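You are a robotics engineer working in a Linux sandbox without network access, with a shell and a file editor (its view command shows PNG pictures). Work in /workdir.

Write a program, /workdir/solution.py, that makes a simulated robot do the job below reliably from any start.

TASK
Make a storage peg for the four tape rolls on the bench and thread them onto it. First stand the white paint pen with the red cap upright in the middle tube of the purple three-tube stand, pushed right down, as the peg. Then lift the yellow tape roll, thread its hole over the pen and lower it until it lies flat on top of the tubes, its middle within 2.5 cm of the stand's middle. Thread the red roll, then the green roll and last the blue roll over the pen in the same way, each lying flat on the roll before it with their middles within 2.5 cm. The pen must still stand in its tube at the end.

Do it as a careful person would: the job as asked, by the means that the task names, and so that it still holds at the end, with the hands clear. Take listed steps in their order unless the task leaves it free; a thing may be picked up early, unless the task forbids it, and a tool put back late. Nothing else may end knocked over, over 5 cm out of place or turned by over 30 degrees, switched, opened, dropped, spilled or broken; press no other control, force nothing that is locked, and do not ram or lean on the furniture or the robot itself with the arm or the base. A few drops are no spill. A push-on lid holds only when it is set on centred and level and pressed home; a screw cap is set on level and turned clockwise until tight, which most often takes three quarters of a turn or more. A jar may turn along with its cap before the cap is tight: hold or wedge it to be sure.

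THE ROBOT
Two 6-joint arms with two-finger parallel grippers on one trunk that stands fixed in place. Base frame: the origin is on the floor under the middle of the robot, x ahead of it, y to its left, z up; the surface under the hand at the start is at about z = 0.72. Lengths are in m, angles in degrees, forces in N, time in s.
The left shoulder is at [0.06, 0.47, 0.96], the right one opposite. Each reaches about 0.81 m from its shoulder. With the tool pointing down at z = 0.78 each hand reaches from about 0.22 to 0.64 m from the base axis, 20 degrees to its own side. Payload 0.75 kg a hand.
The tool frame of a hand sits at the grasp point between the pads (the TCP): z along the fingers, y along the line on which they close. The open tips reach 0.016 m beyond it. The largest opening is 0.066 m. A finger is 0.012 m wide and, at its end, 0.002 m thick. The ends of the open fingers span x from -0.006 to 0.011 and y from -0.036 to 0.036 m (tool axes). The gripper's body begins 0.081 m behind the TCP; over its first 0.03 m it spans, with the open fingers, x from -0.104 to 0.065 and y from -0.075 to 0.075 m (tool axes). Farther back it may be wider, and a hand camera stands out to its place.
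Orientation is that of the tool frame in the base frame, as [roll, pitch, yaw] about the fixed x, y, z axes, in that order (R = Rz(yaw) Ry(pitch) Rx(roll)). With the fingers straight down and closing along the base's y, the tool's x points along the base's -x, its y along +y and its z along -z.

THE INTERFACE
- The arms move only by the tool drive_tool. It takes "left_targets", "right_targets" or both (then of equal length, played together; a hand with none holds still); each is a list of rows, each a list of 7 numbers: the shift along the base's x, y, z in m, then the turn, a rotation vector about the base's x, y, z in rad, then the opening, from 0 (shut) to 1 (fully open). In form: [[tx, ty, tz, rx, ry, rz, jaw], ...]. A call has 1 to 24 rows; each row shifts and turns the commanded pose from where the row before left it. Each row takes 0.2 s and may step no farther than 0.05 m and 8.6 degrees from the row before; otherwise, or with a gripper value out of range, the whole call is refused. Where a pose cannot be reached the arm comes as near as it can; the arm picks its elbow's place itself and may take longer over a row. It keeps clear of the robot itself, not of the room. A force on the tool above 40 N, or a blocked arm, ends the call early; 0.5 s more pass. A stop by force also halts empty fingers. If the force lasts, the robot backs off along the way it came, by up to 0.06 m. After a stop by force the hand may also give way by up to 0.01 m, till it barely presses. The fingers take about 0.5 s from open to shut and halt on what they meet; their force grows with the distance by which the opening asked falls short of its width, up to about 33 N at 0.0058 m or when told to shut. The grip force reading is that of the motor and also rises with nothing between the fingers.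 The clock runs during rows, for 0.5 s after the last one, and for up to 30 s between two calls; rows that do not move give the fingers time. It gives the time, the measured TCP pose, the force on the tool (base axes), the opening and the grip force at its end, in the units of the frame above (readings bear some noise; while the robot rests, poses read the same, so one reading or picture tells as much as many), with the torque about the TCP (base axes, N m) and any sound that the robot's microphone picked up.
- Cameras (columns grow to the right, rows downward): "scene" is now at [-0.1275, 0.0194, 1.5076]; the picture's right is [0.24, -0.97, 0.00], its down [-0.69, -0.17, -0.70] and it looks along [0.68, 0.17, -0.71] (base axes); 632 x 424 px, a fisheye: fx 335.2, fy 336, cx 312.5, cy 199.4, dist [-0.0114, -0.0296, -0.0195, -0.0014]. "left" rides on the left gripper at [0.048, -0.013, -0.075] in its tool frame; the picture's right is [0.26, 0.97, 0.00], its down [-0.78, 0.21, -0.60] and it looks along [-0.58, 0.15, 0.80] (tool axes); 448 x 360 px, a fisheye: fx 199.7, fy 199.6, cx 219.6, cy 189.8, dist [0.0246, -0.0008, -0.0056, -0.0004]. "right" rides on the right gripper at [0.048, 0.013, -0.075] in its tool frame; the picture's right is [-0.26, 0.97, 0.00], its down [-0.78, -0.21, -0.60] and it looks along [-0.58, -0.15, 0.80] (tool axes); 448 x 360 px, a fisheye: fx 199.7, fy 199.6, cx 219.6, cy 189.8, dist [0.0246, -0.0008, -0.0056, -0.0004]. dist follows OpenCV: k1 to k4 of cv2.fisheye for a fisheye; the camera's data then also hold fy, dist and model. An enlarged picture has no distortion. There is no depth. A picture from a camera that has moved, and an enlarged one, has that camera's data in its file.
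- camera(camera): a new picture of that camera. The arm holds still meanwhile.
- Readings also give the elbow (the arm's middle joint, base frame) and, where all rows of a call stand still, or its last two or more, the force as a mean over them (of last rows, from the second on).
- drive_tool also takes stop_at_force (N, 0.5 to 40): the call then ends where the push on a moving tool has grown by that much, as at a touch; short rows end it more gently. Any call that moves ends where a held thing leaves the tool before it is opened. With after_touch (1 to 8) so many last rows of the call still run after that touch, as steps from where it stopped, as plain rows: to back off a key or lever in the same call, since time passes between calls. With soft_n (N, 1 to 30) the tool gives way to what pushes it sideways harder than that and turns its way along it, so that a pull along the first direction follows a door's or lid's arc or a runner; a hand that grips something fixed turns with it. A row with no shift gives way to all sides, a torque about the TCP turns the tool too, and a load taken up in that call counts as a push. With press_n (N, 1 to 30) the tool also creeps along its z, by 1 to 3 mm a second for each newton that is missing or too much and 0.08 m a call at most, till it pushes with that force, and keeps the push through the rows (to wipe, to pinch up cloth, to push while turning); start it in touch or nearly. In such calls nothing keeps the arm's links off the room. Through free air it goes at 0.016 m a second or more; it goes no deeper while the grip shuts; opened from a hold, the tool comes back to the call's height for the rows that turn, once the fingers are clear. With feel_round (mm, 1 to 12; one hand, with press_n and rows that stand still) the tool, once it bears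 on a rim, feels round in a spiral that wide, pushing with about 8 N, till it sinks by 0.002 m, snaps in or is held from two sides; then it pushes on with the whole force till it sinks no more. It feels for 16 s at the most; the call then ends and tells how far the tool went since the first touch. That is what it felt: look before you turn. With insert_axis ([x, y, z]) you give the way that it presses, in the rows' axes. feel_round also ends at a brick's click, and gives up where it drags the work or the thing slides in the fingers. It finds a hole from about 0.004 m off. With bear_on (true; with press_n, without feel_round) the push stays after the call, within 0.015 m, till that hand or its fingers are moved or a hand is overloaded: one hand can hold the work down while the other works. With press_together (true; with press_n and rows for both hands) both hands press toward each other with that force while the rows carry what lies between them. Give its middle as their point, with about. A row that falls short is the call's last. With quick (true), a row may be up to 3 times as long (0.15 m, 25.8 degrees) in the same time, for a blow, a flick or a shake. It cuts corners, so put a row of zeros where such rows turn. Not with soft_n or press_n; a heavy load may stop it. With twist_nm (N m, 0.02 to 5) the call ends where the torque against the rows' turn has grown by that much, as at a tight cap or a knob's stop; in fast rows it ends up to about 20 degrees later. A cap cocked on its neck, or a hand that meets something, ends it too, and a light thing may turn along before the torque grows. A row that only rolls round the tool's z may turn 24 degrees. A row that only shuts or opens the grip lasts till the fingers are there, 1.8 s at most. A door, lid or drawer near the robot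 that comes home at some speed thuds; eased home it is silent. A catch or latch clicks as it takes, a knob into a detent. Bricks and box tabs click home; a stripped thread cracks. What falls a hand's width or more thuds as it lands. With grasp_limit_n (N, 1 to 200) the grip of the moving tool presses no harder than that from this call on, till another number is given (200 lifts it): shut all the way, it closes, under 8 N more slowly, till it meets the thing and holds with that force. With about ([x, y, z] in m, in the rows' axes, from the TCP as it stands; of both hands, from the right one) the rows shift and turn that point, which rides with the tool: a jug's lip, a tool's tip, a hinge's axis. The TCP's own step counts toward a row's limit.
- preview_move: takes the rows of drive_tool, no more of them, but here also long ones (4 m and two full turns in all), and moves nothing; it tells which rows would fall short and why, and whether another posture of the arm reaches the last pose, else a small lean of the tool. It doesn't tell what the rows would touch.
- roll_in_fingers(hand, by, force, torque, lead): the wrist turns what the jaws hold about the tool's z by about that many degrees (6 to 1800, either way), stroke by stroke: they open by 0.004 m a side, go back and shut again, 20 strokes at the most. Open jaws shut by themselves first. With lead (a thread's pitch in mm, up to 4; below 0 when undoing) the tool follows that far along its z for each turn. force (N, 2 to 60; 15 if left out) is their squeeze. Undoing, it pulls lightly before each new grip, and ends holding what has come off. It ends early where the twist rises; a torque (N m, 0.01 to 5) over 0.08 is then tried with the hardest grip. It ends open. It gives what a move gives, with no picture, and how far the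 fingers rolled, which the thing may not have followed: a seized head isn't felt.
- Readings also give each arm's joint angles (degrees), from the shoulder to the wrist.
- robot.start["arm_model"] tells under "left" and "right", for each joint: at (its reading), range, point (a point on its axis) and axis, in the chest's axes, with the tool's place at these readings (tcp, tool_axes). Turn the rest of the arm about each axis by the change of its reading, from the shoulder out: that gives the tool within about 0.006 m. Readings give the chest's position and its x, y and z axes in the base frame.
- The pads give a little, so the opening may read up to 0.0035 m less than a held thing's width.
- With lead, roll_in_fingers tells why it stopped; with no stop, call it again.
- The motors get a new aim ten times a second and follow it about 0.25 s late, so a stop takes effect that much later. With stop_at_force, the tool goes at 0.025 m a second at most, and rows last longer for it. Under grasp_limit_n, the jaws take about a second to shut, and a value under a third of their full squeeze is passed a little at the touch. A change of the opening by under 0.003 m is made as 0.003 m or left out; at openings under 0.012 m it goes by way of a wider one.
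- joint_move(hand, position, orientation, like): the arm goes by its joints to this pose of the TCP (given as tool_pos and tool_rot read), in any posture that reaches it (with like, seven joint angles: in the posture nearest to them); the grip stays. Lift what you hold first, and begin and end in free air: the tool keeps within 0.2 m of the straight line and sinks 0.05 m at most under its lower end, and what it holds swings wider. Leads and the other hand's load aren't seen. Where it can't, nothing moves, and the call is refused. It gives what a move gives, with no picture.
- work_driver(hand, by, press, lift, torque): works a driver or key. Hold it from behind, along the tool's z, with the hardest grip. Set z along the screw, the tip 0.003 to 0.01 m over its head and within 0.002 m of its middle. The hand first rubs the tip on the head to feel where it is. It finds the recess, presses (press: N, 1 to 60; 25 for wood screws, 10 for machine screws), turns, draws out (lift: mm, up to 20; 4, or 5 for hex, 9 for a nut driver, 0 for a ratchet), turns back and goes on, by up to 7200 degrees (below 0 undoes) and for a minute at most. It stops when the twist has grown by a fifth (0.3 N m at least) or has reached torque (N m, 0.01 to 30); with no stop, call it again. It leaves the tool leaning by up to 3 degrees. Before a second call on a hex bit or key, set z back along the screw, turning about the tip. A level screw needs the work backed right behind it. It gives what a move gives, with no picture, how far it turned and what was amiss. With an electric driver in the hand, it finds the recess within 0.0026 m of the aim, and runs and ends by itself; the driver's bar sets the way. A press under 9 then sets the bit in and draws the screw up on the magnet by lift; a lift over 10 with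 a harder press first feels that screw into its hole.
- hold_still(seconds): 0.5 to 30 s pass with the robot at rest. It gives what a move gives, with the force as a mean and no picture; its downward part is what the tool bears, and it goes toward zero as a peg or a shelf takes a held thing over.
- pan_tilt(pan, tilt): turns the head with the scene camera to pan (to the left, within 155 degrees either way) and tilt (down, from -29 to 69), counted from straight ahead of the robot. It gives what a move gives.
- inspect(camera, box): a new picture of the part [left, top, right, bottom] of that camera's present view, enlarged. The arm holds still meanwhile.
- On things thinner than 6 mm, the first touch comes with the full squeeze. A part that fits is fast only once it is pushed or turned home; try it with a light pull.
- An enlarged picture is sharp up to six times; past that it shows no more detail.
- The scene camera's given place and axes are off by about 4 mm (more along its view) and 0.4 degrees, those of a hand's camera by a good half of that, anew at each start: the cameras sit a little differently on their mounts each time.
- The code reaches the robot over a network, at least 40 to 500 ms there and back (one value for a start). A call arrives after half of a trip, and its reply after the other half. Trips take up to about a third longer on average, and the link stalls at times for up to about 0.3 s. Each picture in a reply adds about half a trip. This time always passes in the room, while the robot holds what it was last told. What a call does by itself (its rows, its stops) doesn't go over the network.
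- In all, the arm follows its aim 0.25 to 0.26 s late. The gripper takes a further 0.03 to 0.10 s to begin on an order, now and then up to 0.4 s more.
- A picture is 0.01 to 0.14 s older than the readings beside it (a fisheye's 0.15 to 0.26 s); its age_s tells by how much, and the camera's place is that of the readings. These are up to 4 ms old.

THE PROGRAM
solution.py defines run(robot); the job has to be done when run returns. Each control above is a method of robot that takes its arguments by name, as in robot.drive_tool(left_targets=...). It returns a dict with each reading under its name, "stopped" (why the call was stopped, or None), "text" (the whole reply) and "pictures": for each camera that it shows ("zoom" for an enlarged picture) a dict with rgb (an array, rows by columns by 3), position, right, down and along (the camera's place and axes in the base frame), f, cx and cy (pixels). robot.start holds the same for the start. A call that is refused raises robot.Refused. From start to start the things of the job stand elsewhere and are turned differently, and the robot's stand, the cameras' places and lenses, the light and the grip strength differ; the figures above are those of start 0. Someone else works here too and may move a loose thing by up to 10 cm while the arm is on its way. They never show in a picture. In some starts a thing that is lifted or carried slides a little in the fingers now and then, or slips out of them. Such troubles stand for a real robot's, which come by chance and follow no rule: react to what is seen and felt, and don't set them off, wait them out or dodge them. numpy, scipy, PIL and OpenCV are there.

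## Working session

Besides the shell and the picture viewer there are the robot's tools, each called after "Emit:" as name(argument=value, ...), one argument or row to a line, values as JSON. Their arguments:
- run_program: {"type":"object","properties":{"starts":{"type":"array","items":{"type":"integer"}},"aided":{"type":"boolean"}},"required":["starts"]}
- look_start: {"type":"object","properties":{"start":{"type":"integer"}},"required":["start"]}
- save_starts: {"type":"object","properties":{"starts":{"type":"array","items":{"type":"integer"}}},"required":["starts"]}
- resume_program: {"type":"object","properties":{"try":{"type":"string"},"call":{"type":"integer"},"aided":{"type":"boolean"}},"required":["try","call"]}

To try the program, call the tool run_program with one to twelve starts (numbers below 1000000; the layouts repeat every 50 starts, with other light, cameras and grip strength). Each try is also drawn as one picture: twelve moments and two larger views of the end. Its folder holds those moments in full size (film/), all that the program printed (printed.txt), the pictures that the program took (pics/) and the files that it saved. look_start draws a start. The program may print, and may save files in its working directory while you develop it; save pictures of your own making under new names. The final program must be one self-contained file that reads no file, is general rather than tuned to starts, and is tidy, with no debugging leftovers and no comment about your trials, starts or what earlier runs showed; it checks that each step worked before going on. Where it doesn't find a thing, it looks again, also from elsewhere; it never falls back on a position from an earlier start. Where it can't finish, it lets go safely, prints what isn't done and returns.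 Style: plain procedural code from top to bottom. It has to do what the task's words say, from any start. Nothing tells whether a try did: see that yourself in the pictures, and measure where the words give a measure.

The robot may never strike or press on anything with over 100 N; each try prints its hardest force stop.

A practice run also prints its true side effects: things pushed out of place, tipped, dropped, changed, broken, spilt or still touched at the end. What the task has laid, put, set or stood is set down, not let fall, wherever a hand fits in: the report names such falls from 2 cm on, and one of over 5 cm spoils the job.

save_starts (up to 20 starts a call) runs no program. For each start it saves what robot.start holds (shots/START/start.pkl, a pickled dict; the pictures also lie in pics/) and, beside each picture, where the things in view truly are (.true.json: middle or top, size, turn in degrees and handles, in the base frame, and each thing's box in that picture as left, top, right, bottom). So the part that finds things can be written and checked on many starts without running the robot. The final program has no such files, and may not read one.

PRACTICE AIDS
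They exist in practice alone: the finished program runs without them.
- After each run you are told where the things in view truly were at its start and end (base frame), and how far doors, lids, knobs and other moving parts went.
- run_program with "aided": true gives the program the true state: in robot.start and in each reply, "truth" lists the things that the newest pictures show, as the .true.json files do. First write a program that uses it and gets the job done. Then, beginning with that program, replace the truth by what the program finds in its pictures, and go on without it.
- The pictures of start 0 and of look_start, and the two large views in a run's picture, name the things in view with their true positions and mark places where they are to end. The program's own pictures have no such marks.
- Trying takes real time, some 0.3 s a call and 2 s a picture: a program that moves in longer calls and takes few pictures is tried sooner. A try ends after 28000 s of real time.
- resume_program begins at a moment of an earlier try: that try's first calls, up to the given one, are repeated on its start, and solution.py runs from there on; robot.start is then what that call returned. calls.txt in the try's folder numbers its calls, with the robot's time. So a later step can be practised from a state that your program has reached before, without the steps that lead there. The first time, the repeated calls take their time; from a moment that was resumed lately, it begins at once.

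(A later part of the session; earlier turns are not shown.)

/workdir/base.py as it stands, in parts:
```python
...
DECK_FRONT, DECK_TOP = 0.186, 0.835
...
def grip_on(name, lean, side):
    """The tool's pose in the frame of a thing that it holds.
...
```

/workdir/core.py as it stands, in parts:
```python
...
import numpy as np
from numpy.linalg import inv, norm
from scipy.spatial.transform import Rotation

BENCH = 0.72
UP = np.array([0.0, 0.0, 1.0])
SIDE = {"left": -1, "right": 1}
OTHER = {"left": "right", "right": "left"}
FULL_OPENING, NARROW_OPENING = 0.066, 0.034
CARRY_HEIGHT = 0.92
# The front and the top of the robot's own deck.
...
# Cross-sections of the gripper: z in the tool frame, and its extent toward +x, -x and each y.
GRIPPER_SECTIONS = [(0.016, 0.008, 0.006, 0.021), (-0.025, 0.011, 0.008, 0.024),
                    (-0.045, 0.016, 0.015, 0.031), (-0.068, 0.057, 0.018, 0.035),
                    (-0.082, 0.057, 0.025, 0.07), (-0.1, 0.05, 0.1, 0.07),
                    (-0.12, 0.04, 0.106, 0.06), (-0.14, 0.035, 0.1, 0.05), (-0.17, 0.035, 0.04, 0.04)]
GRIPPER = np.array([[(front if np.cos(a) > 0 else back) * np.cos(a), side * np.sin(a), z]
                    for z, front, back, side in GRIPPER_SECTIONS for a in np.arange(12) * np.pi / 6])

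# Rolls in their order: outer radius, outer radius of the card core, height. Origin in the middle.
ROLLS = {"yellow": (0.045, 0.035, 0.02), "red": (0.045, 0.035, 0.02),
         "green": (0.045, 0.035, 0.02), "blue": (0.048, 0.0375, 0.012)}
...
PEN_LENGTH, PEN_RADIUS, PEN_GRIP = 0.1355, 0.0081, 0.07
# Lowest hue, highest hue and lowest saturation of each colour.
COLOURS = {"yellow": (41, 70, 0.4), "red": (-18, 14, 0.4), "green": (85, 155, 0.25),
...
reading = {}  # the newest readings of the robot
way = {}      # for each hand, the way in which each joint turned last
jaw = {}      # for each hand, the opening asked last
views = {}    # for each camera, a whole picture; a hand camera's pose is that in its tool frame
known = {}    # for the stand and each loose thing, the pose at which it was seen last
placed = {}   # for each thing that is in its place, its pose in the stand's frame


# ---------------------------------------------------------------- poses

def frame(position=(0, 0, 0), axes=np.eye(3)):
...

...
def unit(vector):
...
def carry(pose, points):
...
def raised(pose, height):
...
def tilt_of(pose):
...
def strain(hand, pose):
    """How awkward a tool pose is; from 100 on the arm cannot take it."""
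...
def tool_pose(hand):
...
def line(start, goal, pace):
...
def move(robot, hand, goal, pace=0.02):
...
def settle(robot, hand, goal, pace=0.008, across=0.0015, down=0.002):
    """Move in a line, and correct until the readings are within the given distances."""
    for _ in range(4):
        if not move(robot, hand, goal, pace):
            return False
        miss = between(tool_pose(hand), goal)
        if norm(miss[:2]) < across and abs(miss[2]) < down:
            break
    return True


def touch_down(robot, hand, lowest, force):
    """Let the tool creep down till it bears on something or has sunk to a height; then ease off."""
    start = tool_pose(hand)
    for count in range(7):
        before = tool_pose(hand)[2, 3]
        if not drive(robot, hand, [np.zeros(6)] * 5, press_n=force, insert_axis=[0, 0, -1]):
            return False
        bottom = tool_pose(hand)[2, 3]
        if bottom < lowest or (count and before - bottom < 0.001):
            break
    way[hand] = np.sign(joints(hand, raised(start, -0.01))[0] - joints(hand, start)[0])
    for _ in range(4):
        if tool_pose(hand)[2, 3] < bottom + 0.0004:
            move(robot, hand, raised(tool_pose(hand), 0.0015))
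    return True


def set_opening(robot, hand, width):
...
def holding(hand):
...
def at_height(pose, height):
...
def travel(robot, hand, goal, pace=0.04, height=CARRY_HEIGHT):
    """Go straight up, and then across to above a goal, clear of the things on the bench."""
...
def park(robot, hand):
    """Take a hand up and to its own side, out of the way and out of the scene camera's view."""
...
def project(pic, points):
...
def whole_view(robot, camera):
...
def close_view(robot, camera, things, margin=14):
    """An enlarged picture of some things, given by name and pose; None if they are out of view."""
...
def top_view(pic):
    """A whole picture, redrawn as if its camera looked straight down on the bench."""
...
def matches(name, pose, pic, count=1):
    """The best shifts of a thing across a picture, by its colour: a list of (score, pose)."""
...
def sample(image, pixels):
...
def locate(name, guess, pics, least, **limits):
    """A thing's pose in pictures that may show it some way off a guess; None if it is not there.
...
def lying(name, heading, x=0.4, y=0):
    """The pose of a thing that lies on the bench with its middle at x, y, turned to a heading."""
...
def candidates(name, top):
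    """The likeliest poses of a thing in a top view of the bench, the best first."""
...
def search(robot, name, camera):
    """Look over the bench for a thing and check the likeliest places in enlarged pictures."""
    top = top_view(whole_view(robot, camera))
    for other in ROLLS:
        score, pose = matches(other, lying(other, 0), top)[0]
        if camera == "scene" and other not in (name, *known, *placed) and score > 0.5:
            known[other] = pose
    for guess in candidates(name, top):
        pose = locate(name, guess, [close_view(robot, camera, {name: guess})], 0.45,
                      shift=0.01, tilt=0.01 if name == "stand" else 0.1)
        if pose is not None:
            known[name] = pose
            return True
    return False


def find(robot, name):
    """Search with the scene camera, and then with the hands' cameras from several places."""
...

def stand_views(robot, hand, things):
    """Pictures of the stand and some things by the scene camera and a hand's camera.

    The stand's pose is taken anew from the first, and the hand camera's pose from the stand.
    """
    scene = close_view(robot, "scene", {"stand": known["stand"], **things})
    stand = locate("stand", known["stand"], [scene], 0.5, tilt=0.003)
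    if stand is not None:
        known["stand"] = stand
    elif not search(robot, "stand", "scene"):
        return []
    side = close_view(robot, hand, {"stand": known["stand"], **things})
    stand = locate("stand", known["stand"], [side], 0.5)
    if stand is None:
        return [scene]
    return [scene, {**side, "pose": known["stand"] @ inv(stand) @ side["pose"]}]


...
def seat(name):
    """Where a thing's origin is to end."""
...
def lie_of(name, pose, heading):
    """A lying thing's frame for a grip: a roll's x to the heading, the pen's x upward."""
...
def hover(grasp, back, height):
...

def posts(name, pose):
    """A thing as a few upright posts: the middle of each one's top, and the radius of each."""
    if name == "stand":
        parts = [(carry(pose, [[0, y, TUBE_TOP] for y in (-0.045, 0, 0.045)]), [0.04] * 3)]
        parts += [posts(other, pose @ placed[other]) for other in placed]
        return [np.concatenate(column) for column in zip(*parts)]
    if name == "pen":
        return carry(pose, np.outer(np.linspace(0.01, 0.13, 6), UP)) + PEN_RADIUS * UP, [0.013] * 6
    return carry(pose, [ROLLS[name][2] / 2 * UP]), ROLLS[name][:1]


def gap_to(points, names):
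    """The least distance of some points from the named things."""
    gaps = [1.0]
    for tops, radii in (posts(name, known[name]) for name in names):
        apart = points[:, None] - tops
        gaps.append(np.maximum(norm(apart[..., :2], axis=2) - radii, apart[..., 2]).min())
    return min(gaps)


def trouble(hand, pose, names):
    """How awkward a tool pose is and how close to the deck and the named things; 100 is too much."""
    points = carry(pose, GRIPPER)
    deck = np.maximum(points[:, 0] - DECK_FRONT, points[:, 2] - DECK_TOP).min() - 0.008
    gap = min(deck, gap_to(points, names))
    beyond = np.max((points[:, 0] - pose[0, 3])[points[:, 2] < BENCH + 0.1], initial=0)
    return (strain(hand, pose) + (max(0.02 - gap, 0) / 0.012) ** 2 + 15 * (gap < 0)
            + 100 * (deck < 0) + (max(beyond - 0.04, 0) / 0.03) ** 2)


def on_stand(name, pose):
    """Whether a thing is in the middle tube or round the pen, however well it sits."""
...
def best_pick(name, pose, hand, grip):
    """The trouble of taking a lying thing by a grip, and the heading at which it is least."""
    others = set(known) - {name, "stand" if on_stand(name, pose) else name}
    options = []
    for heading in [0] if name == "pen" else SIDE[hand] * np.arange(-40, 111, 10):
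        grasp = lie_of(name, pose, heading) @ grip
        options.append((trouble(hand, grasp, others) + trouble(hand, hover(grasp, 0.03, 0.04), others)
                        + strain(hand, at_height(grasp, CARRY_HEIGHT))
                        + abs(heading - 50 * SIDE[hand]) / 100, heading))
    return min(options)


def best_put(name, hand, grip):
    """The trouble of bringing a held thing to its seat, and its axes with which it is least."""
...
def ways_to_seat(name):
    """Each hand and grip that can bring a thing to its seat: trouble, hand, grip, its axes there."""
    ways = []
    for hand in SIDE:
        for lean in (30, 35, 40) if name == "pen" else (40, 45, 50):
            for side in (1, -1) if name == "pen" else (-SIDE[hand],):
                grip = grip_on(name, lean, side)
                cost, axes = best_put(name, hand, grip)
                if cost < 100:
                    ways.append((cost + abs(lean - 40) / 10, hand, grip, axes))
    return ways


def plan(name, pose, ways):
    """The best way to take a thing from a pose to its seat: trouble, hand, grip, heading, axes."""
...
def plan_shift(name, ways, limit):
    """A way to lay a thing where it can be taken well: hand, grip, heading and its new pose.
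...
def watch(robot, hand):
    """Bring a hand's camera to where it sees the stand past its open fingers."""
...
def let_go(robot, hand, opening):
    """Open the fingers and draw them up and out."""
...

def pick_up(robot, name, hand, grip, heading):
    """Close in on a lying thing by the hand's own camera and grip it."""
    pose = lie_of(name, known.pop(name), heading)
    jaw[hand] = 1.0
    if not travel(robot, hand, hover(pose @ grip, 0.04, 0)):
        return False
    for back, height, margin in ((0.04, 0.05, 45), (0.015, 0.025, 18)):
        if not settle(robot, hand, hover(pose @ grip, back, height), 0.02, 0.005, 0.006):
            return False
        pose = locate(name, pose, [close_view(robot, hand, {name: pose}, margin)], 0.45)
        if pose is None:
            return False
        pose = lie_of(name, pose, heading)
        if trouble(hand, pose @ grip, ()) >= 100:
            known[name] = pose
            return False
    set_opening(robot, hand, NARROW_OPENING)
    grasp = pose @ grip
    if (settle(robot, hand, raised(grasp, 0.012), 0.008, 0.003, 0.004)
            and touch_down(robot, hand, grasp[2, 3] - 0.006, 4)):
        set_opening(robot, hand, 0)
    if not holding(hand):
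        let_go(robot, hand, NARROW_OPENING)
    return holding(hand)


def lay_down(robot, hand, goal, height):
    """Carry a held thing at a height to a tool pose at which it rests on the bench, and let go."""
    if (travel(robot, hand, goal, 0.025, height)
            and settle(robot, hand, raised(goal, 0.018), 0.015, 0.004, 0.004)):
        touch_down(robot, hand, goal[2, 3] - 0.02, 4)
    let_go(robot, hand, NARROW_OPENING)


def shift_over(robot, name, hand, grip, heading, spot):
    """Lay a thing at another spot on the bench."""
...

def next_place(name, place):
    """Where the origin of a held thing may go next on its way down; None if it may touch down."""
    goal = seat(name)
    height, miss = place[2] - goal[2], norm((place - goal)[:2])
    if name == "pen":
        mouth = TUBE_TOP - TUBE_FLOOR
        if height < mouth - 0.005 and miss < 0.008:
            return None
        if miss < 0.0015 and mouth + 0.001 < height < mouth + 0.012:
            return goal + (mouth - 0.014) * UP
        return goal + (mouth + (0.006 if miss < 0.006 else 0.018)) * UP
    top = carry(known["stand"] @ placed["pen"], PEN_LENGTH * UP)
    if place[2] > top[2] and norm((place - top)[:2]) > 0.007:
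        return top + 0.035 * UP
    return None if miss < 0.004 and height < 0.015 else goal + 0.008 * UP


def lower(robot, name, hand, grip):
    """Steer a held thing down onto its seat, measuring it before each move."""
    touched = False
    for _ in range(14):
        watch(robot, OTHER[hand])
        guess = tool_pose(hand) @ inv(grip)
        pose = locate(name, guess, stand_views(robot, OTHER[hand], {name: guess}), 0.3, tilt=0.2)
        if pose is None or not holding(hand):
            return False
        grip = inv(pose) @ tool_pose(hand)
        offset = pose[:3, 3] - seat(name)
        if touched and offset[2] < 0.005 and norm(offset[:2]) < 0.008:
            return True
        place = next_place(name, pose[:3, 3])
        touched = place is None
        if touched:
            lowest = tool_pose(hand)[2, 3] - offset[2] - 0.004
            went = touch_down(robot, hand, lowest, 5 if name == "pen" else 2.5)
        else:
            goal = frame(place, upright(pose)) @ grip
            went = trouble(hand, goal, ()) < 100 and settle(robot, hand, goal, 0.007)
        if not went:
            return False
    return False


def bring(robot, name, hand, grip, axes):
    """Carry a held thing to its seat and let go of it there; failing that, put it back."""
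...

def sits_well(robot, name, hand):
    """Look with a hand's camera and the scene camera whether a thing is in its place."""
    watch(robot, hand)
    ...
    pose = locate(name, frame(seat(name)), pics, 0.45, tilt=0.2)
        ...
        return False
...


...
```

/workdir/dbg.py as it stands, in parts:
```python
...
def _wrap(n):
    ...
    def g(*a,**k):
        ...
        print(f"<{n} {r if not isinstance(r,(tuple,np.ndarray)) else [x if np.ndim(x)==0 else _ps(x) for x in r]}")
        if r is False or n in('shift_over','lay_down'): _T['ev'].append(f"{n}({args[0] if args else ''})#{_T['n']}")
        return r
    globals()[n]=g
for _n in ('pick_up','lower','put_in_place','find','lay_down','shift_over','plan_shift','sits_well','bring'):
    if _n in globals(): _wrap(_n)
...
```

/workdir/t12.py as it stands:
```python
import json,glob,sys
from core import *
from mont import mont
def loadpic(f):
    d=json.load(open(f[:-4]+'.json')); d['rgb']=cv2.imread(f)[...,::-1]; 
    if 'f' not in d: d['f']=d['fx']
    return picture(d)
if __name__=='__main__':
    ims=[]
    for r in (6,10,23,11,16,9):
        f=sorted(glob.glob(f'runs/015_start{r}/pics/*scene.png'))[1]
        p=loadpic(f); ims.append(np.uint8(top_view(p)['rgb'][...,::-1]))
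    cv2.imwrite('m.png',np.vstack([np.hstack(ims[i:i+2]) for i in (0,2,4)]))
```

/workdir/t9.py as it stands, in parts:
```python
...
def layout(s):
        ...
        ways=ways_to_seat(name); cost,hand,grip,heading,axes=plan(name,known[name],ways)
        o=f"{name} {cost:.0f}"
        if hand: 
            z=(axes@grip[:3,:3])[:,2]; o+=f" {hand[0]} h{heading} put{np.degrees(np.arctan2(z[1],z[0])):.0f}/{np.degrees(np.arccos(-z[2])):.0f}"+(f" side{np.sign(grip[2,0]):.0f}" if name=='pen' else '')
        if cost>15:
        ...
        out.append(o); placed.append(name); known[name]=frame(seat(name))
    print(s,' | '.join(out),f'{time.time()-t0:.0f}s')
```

```bash
cd /workdir && cp core.py core_v3.py && python3 - <<'E'
s=open('core.py').read()
def rep(a,b,n=1):
    global s
    assert s.count(a)==n,(s.count(a),a)
    s=s.replace(a,b)
rep('''from numpy.linalg import inv, norm
''','''from numpy.linalg import inv, norm
from scipy.ndimage import distance_transform_edt
''')
rep('''FULL_OPENING, NARROW_OPENING = 0.066, 0.034
''','''FULL_OPENING, NARROW_OPENING, TIGHT_OPENING = 0.066, 0.034, 0.024
''')
rep('''GRIPPER_SECTIONS = [(0.016, 0.008, 0.006, 0.021), (-0.025, 0.011, 0.008, 0.024),
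                    (-0.045, 0.016, 0.015, 0.031), (-0.068, 0.057, 0.018, 0.035),
                    (-0.082, 0.057, 0.025, 0.07), (-0.1, 0.05, 0.1, 0.07),
                    (-0.12, 0.04, 0.106, 0.06), (-0.14, 0.035, 0.1, 0.05), (-0.17, 0.035, 0.04, 0.04)]
GRIPPER = np.array([[(front if np.cos(a) > 0 else back) * np.cos(a), side * np.sin(a), z]
                    for z, front, back, side in GRIPPER_SECTIONS for a in np.arange(12) * np.pi / 6])
''','''GRIPPER_SECTIONS = [(0.016, 0.008, 0.006, 0.021), (-0.005, 0.01, 0.008, 0.024),
                    (-0.025, 0.011, 0.018, 0.03), (-0.045, 0.016, 0.028, 0.04),
                    (-0.068, 0.057, 0.028, 0.04), (-0.082, 0.057, 0.028, 0.07),
                    (-0.1, 0.05, 0.1, 0.07), (-0.12, 0.04, 0.106, 0.06),
                    (-0.14, 0.035, 0.1, 0.05), (-0.17, 0.035, 0.04, 0.04)]
GRIPPER = np.array([[(front if np.cos(a) > 0 else back) * np.cos(a), side * np.sin(a), z]
                    for z, front, back, side in GRIPPER_SECTIONS for a in np.arange(20) * np.pi / 10])
# The middles of the cells, 1 cm wide, into which the space over the bench is divided.
CELLS = np.moveaxis(np.mgrid[0.1:0.8:0.01, -0.8:0.8:0.01, BENCH:BENCH + 0.2:0.01], 0, -1)
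''')
rep('''placed = {}   # for each thing that is in its place, its pose in the stand's frame
''','''placed = {}   # for each thing that is in its place, its pose in the stand's frame
tried = []    # the tool poses at which a hand has set out to grip something
room = np.ones(CELLS.shape[:3])  # for each cell, its distance from the things not in the job
''')
rep('''    for _ in range(4):
        if tool_pose(hand)[2, 3] < bottom + 0.0004:
            move(robot, hand, raised(tool_pose(hand), 0.0015))
    return True
''','''    return move(robot, hand, raised(tool_pose(hand), 0.0008 * force))
''')
rep('''        bottom = tool_pose(hand)[2, 3]
        if bottom < lowest or (count and before - bottom < 0.001):
''','''        after = tool_pose(hand)[2, 3]
        if after < lowest or (count and before - after < 0.001):
''')
rep('''    top = top_view(whole_view(robot, camera))
    for other in ROLLS:
        score, pose = matches(other, lying(other, 0), top)[0]
        if camera == "scene" and other not in (name, *known, *placed) and score > 0.5:
            known[other] = pose
    for guess in candidates(name, top):
''','''    for guess in candidates(name, top_view(whole_view(robot, camera))):
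''')
posts=s[s.index('def posts(name, pose):'):s.index('def gap_to(')]
rep(posts,'')
rep('''def stand_views(robot, hand, things):''',posts+'''def clutter_mask(top):
    """Where a top view shows something on the bench that is not one of the known things."""
    colours = np.log(cv2.GaussianBlur(top["rgb"], (0, 0), 1.5) + 8)
    row = int(project(top, known["stand"][:3, 3])[0, 1])
    change = colours - np.median(colours[row - 20:row + 30, 160:480], axis=(0, 1))
    contrast = cv2.morphologyEx(colours[..., 2], cv2.MORPH_GRADIENT, np.ones((3, 3)))
    mask = np.float32((np.ptp(change, axis=2) > 0.11) | (change.mean(2) < -0.55) | (contrast > 0.2))
    front_edge = np.flatnonzero(mask[:, 160:480].mean(1) < 0.5).max(initial=row)
    mask[front_edge - 10:] = 0
    for name, pose in known.items():
        for point, radius in zip(*posts(name, pose)):
            ends = np.int32(project(top, [point, [*point[:2], BENCH]]))
            cv2.line(mask, *ends.tolist(), 0, int(900 * (radius + 0.01)))
    mask = cv2.morphologyEx(mask, cv2.MORPH_CLOSE, np.ones((5, 5)))
    return cv2.morphologyEx(mask, cv2.MORPH_OPEN, np.ones((7, 7)))


def survey(name):
    """Note where the rolls other than the named one lie, and what else stands on the bench.

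    A cell counts as filled if it and all the cells under it are in line with some clutter.
    """
    top = top_view(views["scene"])
    for other in set(ROLLS) - {name, *placed}:
        score, known[other] = matches(other, lying(other, 0), top)[0]
        if score < 0.5:
            del known[other]
    pixels = project(top, CELLS.reshape(-1, 3)).reshape(len(CELLS), -1, 2)
    in_line = sample(clutter_mask(top), pixels).reshape(room.shape) > 0.5
    filled = np.logical_and.accumulate(in_line, axis=2) & (CELLS[..., 2] < BENCH + 0.115)
    room[:] = 0.01 * distance_transform_edt(~filled) - 0.003


def stand_views(robot, hand, things):''')
rep('''    """The least distance of some points from the named things."""
    gaps = [1.0]
''','''    """The least distance of some points from the clutter and the named things."""
    cells = np.clip(np.int32((points - CELLS[0, 0, 0]) / 0.01 + 0.5), 0, np.array(room.shape) - 1)
    gaps = [room[tuple(cells.T)].min()]
''')
rep('''    """How awkward a tool pose is and how close to the deck and the named things; 100 is too much."""''',
'''    """How awkward a tool pose is and how close to the deck and other things; 100 is too much."""''')
rep('''        options.append((trouble(hand, grasp, others) + trouble(hand, hover(grasp, 0.03, 0.04), others)
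                        + strain(hand, at_height(grasp, CARRY_HEIGHT))
''','''        repeats = sum(norm(old[:3] - grasp[:3]) < 0.5 and norm(old[:, 3] - grasp[:, 3]) < 0.03
                      for old in tried)
        options.append((trouble(hand, grasp, others) + trouble(hand, hover(grasp, 0.03, 0.04), others)
                        + strain(hand, at_height(grasp, CARRY_HEIGHT)) + 3 * repeats
''')
rep('''        for lean in (30, 35, 40) if name == "pen" else (40, 45, 50):
''','''        for lean, cost in PEN_LEANS if name == "pen" else ROLL_LEANS:
''')
rep('''                cost, axes = best_put(name, hand, grip)
                if cost < 100:
                    ways.append((cost + abs(lean - 40) / 10, hand, grip, axes))
''','''                more, axes = best_put(name, hand, grip)
                if more < 100:
                    ways.append((cost + more, hand, grip, axes))
''')
rep('''# Lowest hue, highest''','''# How far the fingers may lean in a grip, so that the hand clears the pen, and the trouble of each.
PEN_LEANS, ROLL_LEANS = [(40, 0), (35, 0.5), (30, 1)], [(45, 0), (50, 0.5), (40, 2)]
# Lowest hue, highest''')
a=s.index('def pick_up('); b=s.index('def lay_down(')
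s=s[:a]+'''def pick_up(robot, name, hand, grip, heading):
    """Close in on a lying thing by the hand's own camera and grip it."""
    pose = lie_of(name, known.pop(name), heading)
    expected = pose[:3, 3]
    tried.append(pose @ grip)
    beside_pen = on_stand(name, pose)
    jaw[hand] = (TIGHT_OPENING if beside_pen else FULL_OPENING) / FULL_OPENING
    if not travel(robot, hand, hover(pose @ grip, 0.04, 0)):
        return False
    for back, height, margin in ((0.04, 0.05, 45), (0.015, 0.025, 18)):
        if not settle(robot, hand, hover(pose @ grip, back, height), 0.02, 0.005, 0.006):
            return False
        pose = locate(name, pose, [close_view(robot, hand, {name: pose}, margin)], 0.45)
        if pose is None or norm((pose[:3, 3] - expected)[:2]) > 0.042:
            return False
        pose = lie_of(name, pose, heading)
        if trouble(hand, pose @ grip, ()) >= 100:
            known[name] = pose
            return False
    opening, grasp = TIGHT_OPENING if beside_pen else NARROW_OPENING, pose @ grip
    if (set_opening(robot, hand, opening) and settle(robot, hand, raised(grasp, 0.012), 0.008, 0.003, 0.004)
            and touch_down(robot, hand, grasp[2, 3] - 0.006, 4)):
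        set_opening(robot, hand, 0)
    if not holding(hand):
        let_go(robot, hand, opening)
    return holding(hand)


'''+s[b:]
rep('''def next_place(name, place):
    """Where the origin of a held thing may go next on its way down; None if it may touch down."""
    goal = seat(name)
''','''def next_place(name, place, tool):
    """Where the origin of a held thing may go next on its way down; None if it may touch down.

    A roll is led a little toward the hand, which leaves its inner finger room beside the pen.
    """
    toward_hand = unit((carry(tool, -0.05 * UP) - place) * [1, 1, 0])
    goal = seat(name) + (0 if name == "pen" else 0.003) * toward_hand
''')
rep('next_place(name, pose[:3, 3])','next_place(name, pose[:3, 3], tool_pose(hand))')
a=s.index('def sits_well(')
s=s[:a]+'''def check(robot, name, hand):
    """Look with a hand's camera and the scene camera: does a thing sit well, does the pen stand?"""
    watch(robot, hand)
    pics = stand_views(robot, hand, {name: frame(seat(name)), "cap": frame(seat("pen"))})
    park(robot, hand)
    pose = locate(name, frame(seat(name)), pics, 0.45, tilt=0.2)
    if pose is None or not on_stand(name, pose):
        return False, False
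    known[name] = pose
    offset = pose[:3, 3] - seat(name)
    sits = offset[2] < 0.007 and norm(offset[:2]) < 0.015 and tilt_of(pose) < (12 if name == "pen" else 4)
    if name == "pen":
        return sits, sits
    cap = locate("cap", known["stand"] @ placed["pen"], pics, 0.2)
    if cap is None or not on_stand("pen", cap):
        return sits, False
    placed["pen"] = inv(known["stand"]) @ cap
    return sits, True


def put_in_place(robot, name):
    """Take a thing to its seat until it is seen to sit well; gives what is amiss, if anything."""
    known.pop(name, None)
    for _ in range(10):
        for hand in SIDE:
            park(robot, hand)
        if not find(robot, "stand"):
            return "the stand was not found"
        if name not in known and not find(robot, name):
            return "it was not found"
        survey(name)
        ways = ways_to_seat(name)
        cost, hand, grip, heading, axes = plan(name, known[name], ways)
        shift = plan_shift(name, ways, min(cost, 100)) if cost > 15 else None
        if shift is not None:
            shift_over(robot, name, *shift)
        elif cost >= 100:
            del known[name]
        elif pick_up(robot, name, hand, grip, heading):
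            set_down = bring(robot, name, hand, grip, axes)
            park(robot, hand)
            sits, pen_stands = check(robot, name, OTHER[hand])
            if set_down and not (sits and pen_stands):
                sits, pen_stands = check(robot, name, hand)
            if sits and (set_down or name == "pen"):
                placed[name] = inv(known["stand"]) @ known.pop(name)
                return None if pen_stands else "the pen is no longer seen to stand in its tube"
    return "it could not be brought to its place"


def run(robot):
    reading.update(robot.start)
    for hand in SIDE:
        way[hand], jaw[hand] = np.zeros(6), 1.0
        whole_view(robot, hand)
    reading.update(robot.pan_tilt(pan=3, tilt=54))
    steps = ["pen", *ROLLS]
    for number, name in enumerate(steps):
        amiss = put_in_place(robot, name)
        if amiss:
            for hand in SIDE:
                park(robot, hand)
            print(f"Stopped at the {name if name == 'pen' else name + ' roll'}: {amiss}.")
            print("Not done:", ", ".join(steps[number:]))
            return
    print("The pen stands in the middle tube with the four rolls round it.")
'''
open('core.py','w').write(s)
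d=open('dbg.py').read()
d=d.replace("'sits_well'","'check'").replace("if r is False or n in","if r is False or (n=='check' and not all(r)) or n in")
open('dbg.py','w').write(d)
E
cat > t14.py <<'E'
import sys,glob,time,core
from core import *
from t12 import loadpic
def setup(f):
    known.clear(); placed.clear(); tried.clear()
    views['scene']=loadpic(f); top=top_view(views['scene'])
    known['stand']=candidates('stand',top)[0]
    c=candidates('pen',top)
    if c: known['pen']=c[0]
    survey('pen'); return top
if __name__=='__main__':
  ims=[]
  for r in (6,10,23,11,16,9):
    f=sorted(glob.glob(f'runs/015_start{r}/pics/*scene.png'))[1]
    t0=time.time(); top=setup(f); print(time.time()-t0)
    h=(room<0).sum(2)[::-1,::-1]
    im=np.uint8(top['rgb'][...,::-1]); H=cv2.resize(np.uint8(h*20),(640,280),interpolation=0)
    ims.append(np.hstack([im,np.where(H[...,None]>0,cv2.applyColorMap(H,cv2.COLORMAP_JET),im//2)]))
  cv2.imwrite('m.png',np.vstack(ims))
E
python3 t14.py
```

```text
0.6737616062164307
0.738086462020874
0.6318609714508057
0.67185378074646
0.6825311183929443
0.6729519367218018
```

View /workdir/m.png

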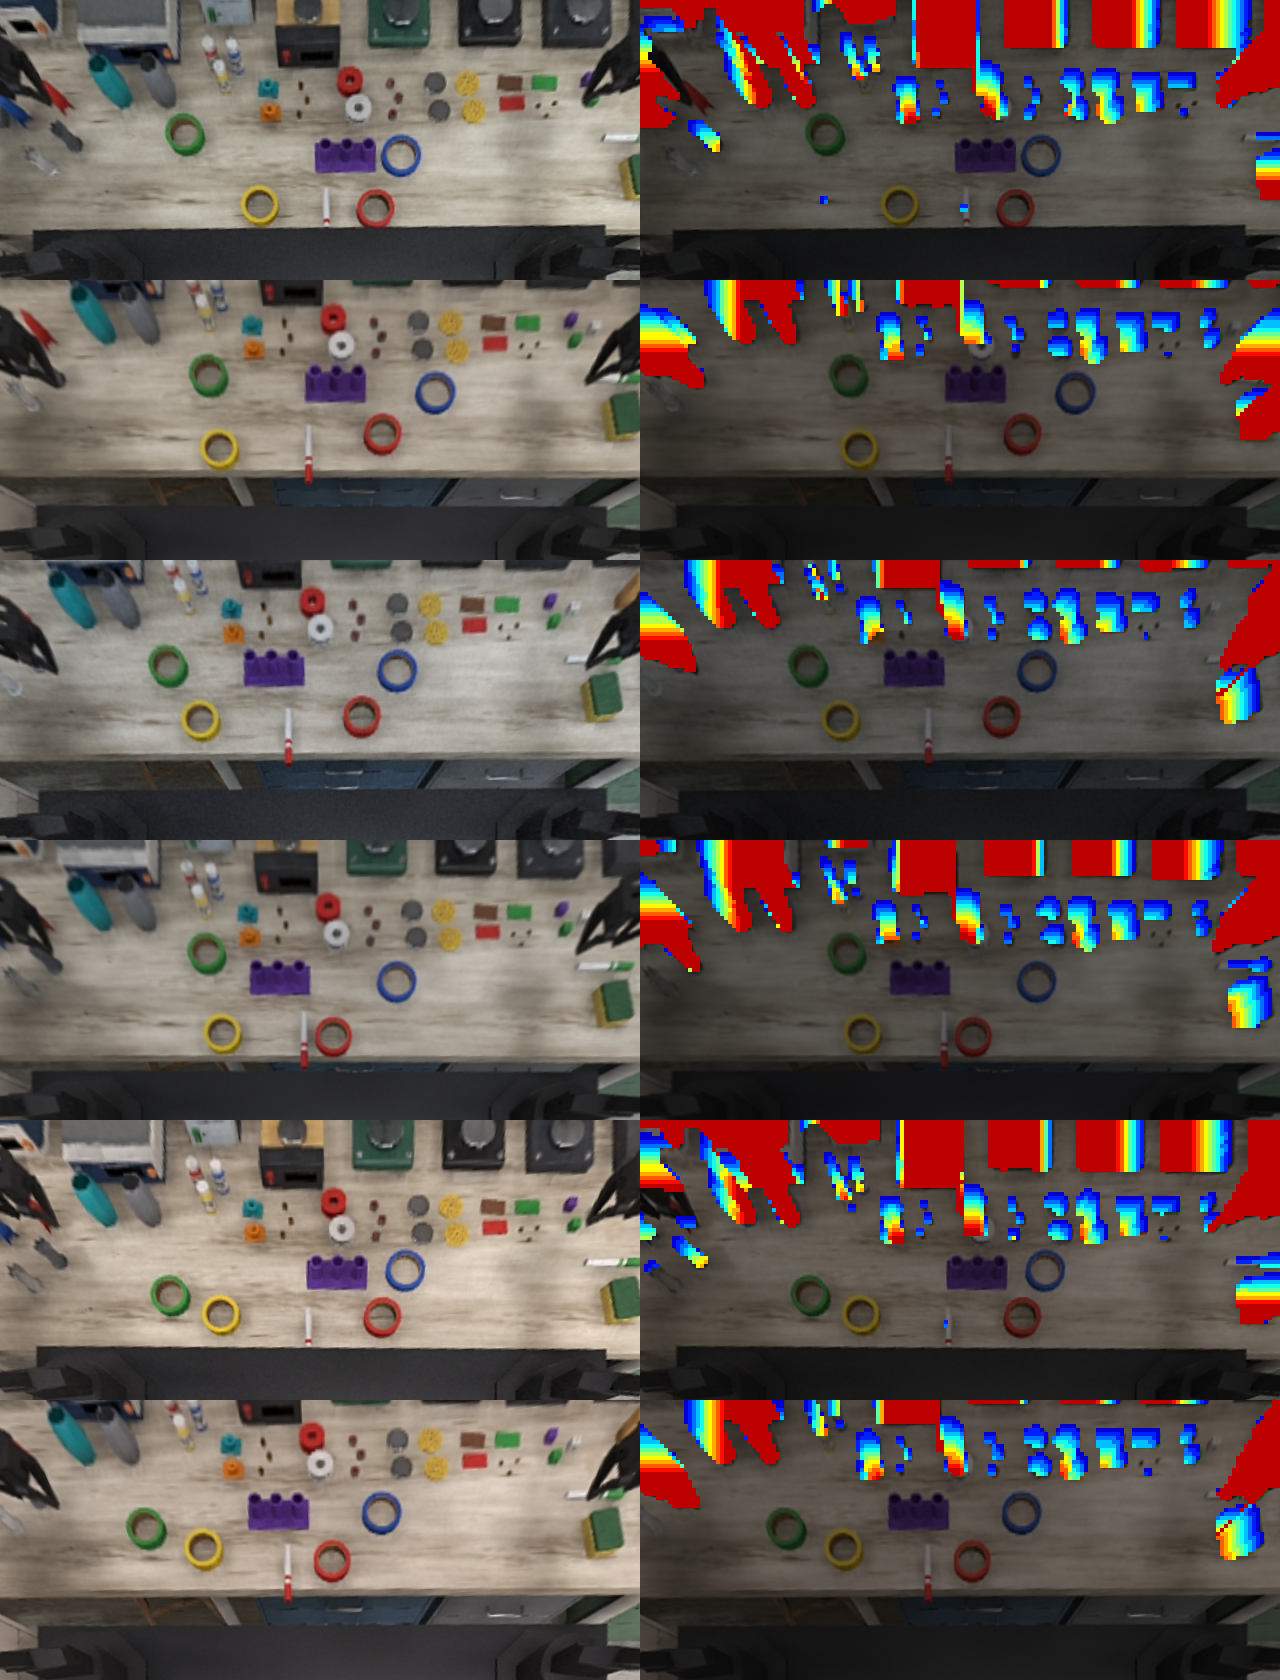

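```bash
cd /workdir && sed -i 's/int(900 \* (radius + 0.01)))/int(900 * max(radius + 0.01, 0.04)))/' core.py && cat > t15.py <<'E'
import sys,glob,time,core
from core import *
from t12 import loadpic
from t9 import layout
np.set_printoptions(precision=2,suppress=True,linewidth=200)
def report(name):
    ways=ways_to_seat(name); cost,hand,grip,heading,axes=plan(name,known[name],ways)
    o=f"{name} {cost:.0f}"
    if hand: 
        z=(axes@grip[:3,:3])[:,2]; o+=f" {hand[0]} h{heading} put{np.degrees(np.arctan2(z[1],z[0])):.0f}/{np.degrees(np.arccos(-z[2])):.0f}"
    if cost>15:
        sh=plan_shift(name,ways,min(cost,100))
        if sh is None: o+=' NOSHIFT'
        else:
            c2=plan(name,sh[3],ways)
            o+=f" SHIFT {sh[0]} gz{sh[1][:3,2]} h{sh[2]} c{best_pick(name,known[name],sh[0],sh[1])[0]:.0f} to {sh[3][:2,3]} then {c2[0]:.0f} {c2[1]}"
    return o
for s in map(int,sys.argv[1:]):
    known.clear(); placed.clear(); known.update(layout(s)); out=[]; t0=time.time()
    views['scene']=loadpic(sorted(glob.glob(f'runs/*_start{s}/pics/0[01]?_scene.png'))[-1])
    survey('pen')
    for name in ('pen',*ROLLS):
        out.append(report(name)); known.pop(name); placed[name]=inv(known['stand'])@frame(seat(name))
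    print(s,' | '.join(out),f'{time.time()-t0:.0f}s')
E
python3 t15.py 6 10 23 11 16 9; ls runs/015_start6/pics/*scene.png; grep -n 'GRIP green' runs/015_start6/printed.txt
```

```text
6 pen 262 r h0 put80/60 SHIFT right gz[-0.97  0.    0.26] h0 c5 to [ 0.37 -0.36] then 4 right | yellow 6 l h-90 put-80/45 | red 6 r h90 put85/45 | green 4 l h-60 put-80/45 | blue 4 r h-30 put80/45 2s
10 pen 5 l h0 put-75/50 | yellow 6 l h-80 put-55/45 | red 5 r h-10 put70/45 | green 5 l h-60 put-55/45 | blue 4 r h60 put65/45 1s
23 pen 4 l h0 put-75/50 | yellow 4 l h-70 put-70/45 | red 5 l h-20 put-70/45 | green 4 l h-50 put-70/45 | blue 8 r h-20 put40/50 1s
11 pen 26 l h0 put-80/60 NOSHIFT | yellow 5 l h-90 put-75/45 | red 6 l h-90 put-75/45 | green 4 l h-60 put-75/45 | blue 5 r h-20 put60/45 3s
16 pen 263 l h0 put-85/60 SHIFT left gz[-0.97  0.    0.26] h0 c4 to [0.37 0.18] then 5 left | yellow 7 l h-90 put-85/45 | red 6 r h90 put85/45 | green 5 l h-70 put-80/45 | blue 4 r h-30 put80/45 2s
9 pen 4 l h0 put-80/50 | yellow 5 l h-70 put-70/45 | red 5 l h-10 put-75/45 | green 4 l h-60 put-70/45 | blue 6 r h-10 put40/45 1s
runs/015_start6/pics/000_scene.png
runs/015_start6/pics/007_scene.png
runs/015_start6/pics/009_scene.png
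runs/015_start6/pics/055_scene.png
runs/015_start6/pics/057_scene.png
runs/015_start6/pics/111_scene.png
runs/015_start6/pics/158_scene.png
runs/015_start6/pics/204_scene.png
runs/015_start6/pics/212_scene.png
runs/015_start6/pics/220_scene.png
runs/015_start6/pics/227_scene.png
runs/015_start6/pics/273_scene.png
239:GRIP green left z [0.64, 0.0, -0.77] x [-0.77, 0.0, -0.64] heading -60 cost 2.0
251:GRIP green left z [0.64, 0.0, -0.77] x [-0.77, 0.0, -0.64] heading -60 cost 2.2
264:GRIP green left z [0.64, 0.0, -0.77] x [-0.77, 0.0, -0.64] heading -60 cost 2.2
276:GRIP green left z [0.64, 0.0, -0.77] x [-0.77, 0.0, -0.64] heading -60 cost 2.2
```

```bash
cd /workdir && cat > t16.py <<'E'
import sys; sys.argv=sys.argv[:1]
from t15 import *
known.clear(); placed.clear(); known.update(layout(11))
views['scene']=loadpic(sorted(glob.glob(f'runs/*_start11/pics/0[01]?_scene.png'))[-1]); survey('pen')
print({k:v[:3,3] for k,v in known.items()})
for c,h,g,a in ways_to_seat('pen'):
    T=lie_of('pen',known['pen'],0)@g; P=carry(T,GRIPPER)
    print(h,g[:3,2],round(c,1),round(best_pick('pen',known['pen'],h,g)[0],1),'strain',round(strain(h,T),1),'deck',np.maximum(P[:, 0] - DECK_FRONT, P[:, 2] - DECK_TOP).min().round(3),[round(gap_to(P,[n]),3) for n in known if n!='pen'])
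known.clear(); placed.clear()
views['scene']=loadpic('runs/015_start6/pics/212_scene.png'); top=top_view(views['scene'])
known['stand']=layout(6)['stand']; known['green']=candidates('green',top)[0]
for n in ('pen','yellow','red'): placed[n]=inv(known['stand'])@frame(seat(n))
survey('green'); print(known['green'][:3,3],report('green'))
for h in range(-110,41,10):
    g=grip_on('green',45,1); T=lie_of('green',known['green'],h)@g
    print(h,round(trouble('left',T,['stand']),1),round(gap_to(carry(T,GRIPPER),()),3))
h=(room<0).sum(2)[::-1,::-1]
im=np.uint8(top['rgb'][...,::-1]); H=cv2.resize(np.uint8(h*20),(640,280),interpolation=0)
cv2.imwrite('m.png',np.hstack([im,np.where(H[...,None]>0,cv2.applyColorMap(H,cv2.COLORMAP_JET),im//2)]))
E
python3 t16.py
```

```text
{'pen': array([0.37, 0.03, 0.73]), 'stand': array([0.46, 0.09, 0.72]), 'yellow': array([0.31, 0.24, 0.73]), 'red': array([ 0.3 , -0.03,  0.73]), 'green': array([0.51, 0.28, 0.73]), 'blue': array([ 0.44, -0.19,  0.73])}
left [-0.77  0.   -0.64] 1.7 246.6 strain 0.8 deck -0.004 [np.float64(0.102), np.float64(0.109), np.float64(-0.003), np.float64(0.23), np.float64(0.183)]
left [-0.77  0.   -0.64] 1.7 298.6 strain 0.8 deck -0.055 [np.float64(0.104), np.float64(0.11), np.float64(-0.004), np.float64(0.23), np.float64(0.191)]
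left [-0.82  0.   -0.57] 2.3 240.2 strain 0.7 deck 0.006 [np.float64(0.101), np.float64(0.106), np.float64(-0.003), np.float64(0.221), np.float64(0.175)]
left [-0.82  0.   -0.57] 2.3 279.1 strain 0.7 deck -0.045 [np.float64(0.103), np.float64(0.107), np.float64(-0.004), np.float64(0.23), np.float64(0.185)]
left [-0.87  0.   -0.5 ] 3.1 22.6 strain 0.7 deck 0.016 [np.float64(0.099), np.float64(0.103), np.float64(-0.003), np.float64(0.212), np.float64(0.167)]
left [-0.87  0.   -0.5 ] 3.1 268.0 strain 0.7 deck -0.04 [np.float64(0.102), np.float64(0.105), np.float64(-0.004), np.float64(0.23), np.float64(0.179)]
right [-0.77  0.   -0.64] 2.4 247.0 strain 0.9 deck -0.004 [np.float64(0.102), np.float64(0.109), np.float64(-0.003), np.float64(0.23), np.float64(0.183)]
right [-0.77  0.   -0.64] 2.5 299.0 strain 1.0 deck -0.055 [np.float64(0.104), np.float64(0.11), np.float64(-0.004), np.float64(0.23), np.float64(0.191)]
right [-0.82  0.   -0.57] 3.0 240.6 strain 0.8 deck 0.006 [np.float64(0.101), np.float64(0.106), np.float64(-0.003), np.float64(0.221), np.float64(0.175)]
right [-0.82  0.   -0.57] 3.0 279.5 strain 0.9 deck -0.045 [np.float64(0.103), np.float64(0.107), np.float64(-0.004), np.float64(0.23), np.float64(0.185)]
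right [-0.87  0.   -0.5 ] 3.8 23.1 strain 0.8 deck 0.016 [np.float64(0.099), np.float64(0.103), np.float64(-0.003), np.float64(0.212), np.float64(0.167)]
right [-0.87  0.   -0.5 ] 3.7 268.5 strain 0.8 deck -0.04 [np.float64(0.102), np.float64(0.105), np.float64(-0.004), np.float64(0.23), np.float64(0.179)]
[0.49 0.29 0.73] green 5 l h40 put-80/45
-110 22.4 -0.003
-100 21.4 -0.003
-90 20.5 -0.003
-80 19.8 -0.003
-70 19.5 -0.003
-60 19.6 -0.003
-50 20.0 -0.003
-40 3.3 0.007
-30 4.0 0.011
-20 105.1 0.019
-10 104.1 0.019
0 2.8 0.025
10 1.8 0.033
20 1.2 0.042
30 0.8 0.047
40 0.7 0.054
```

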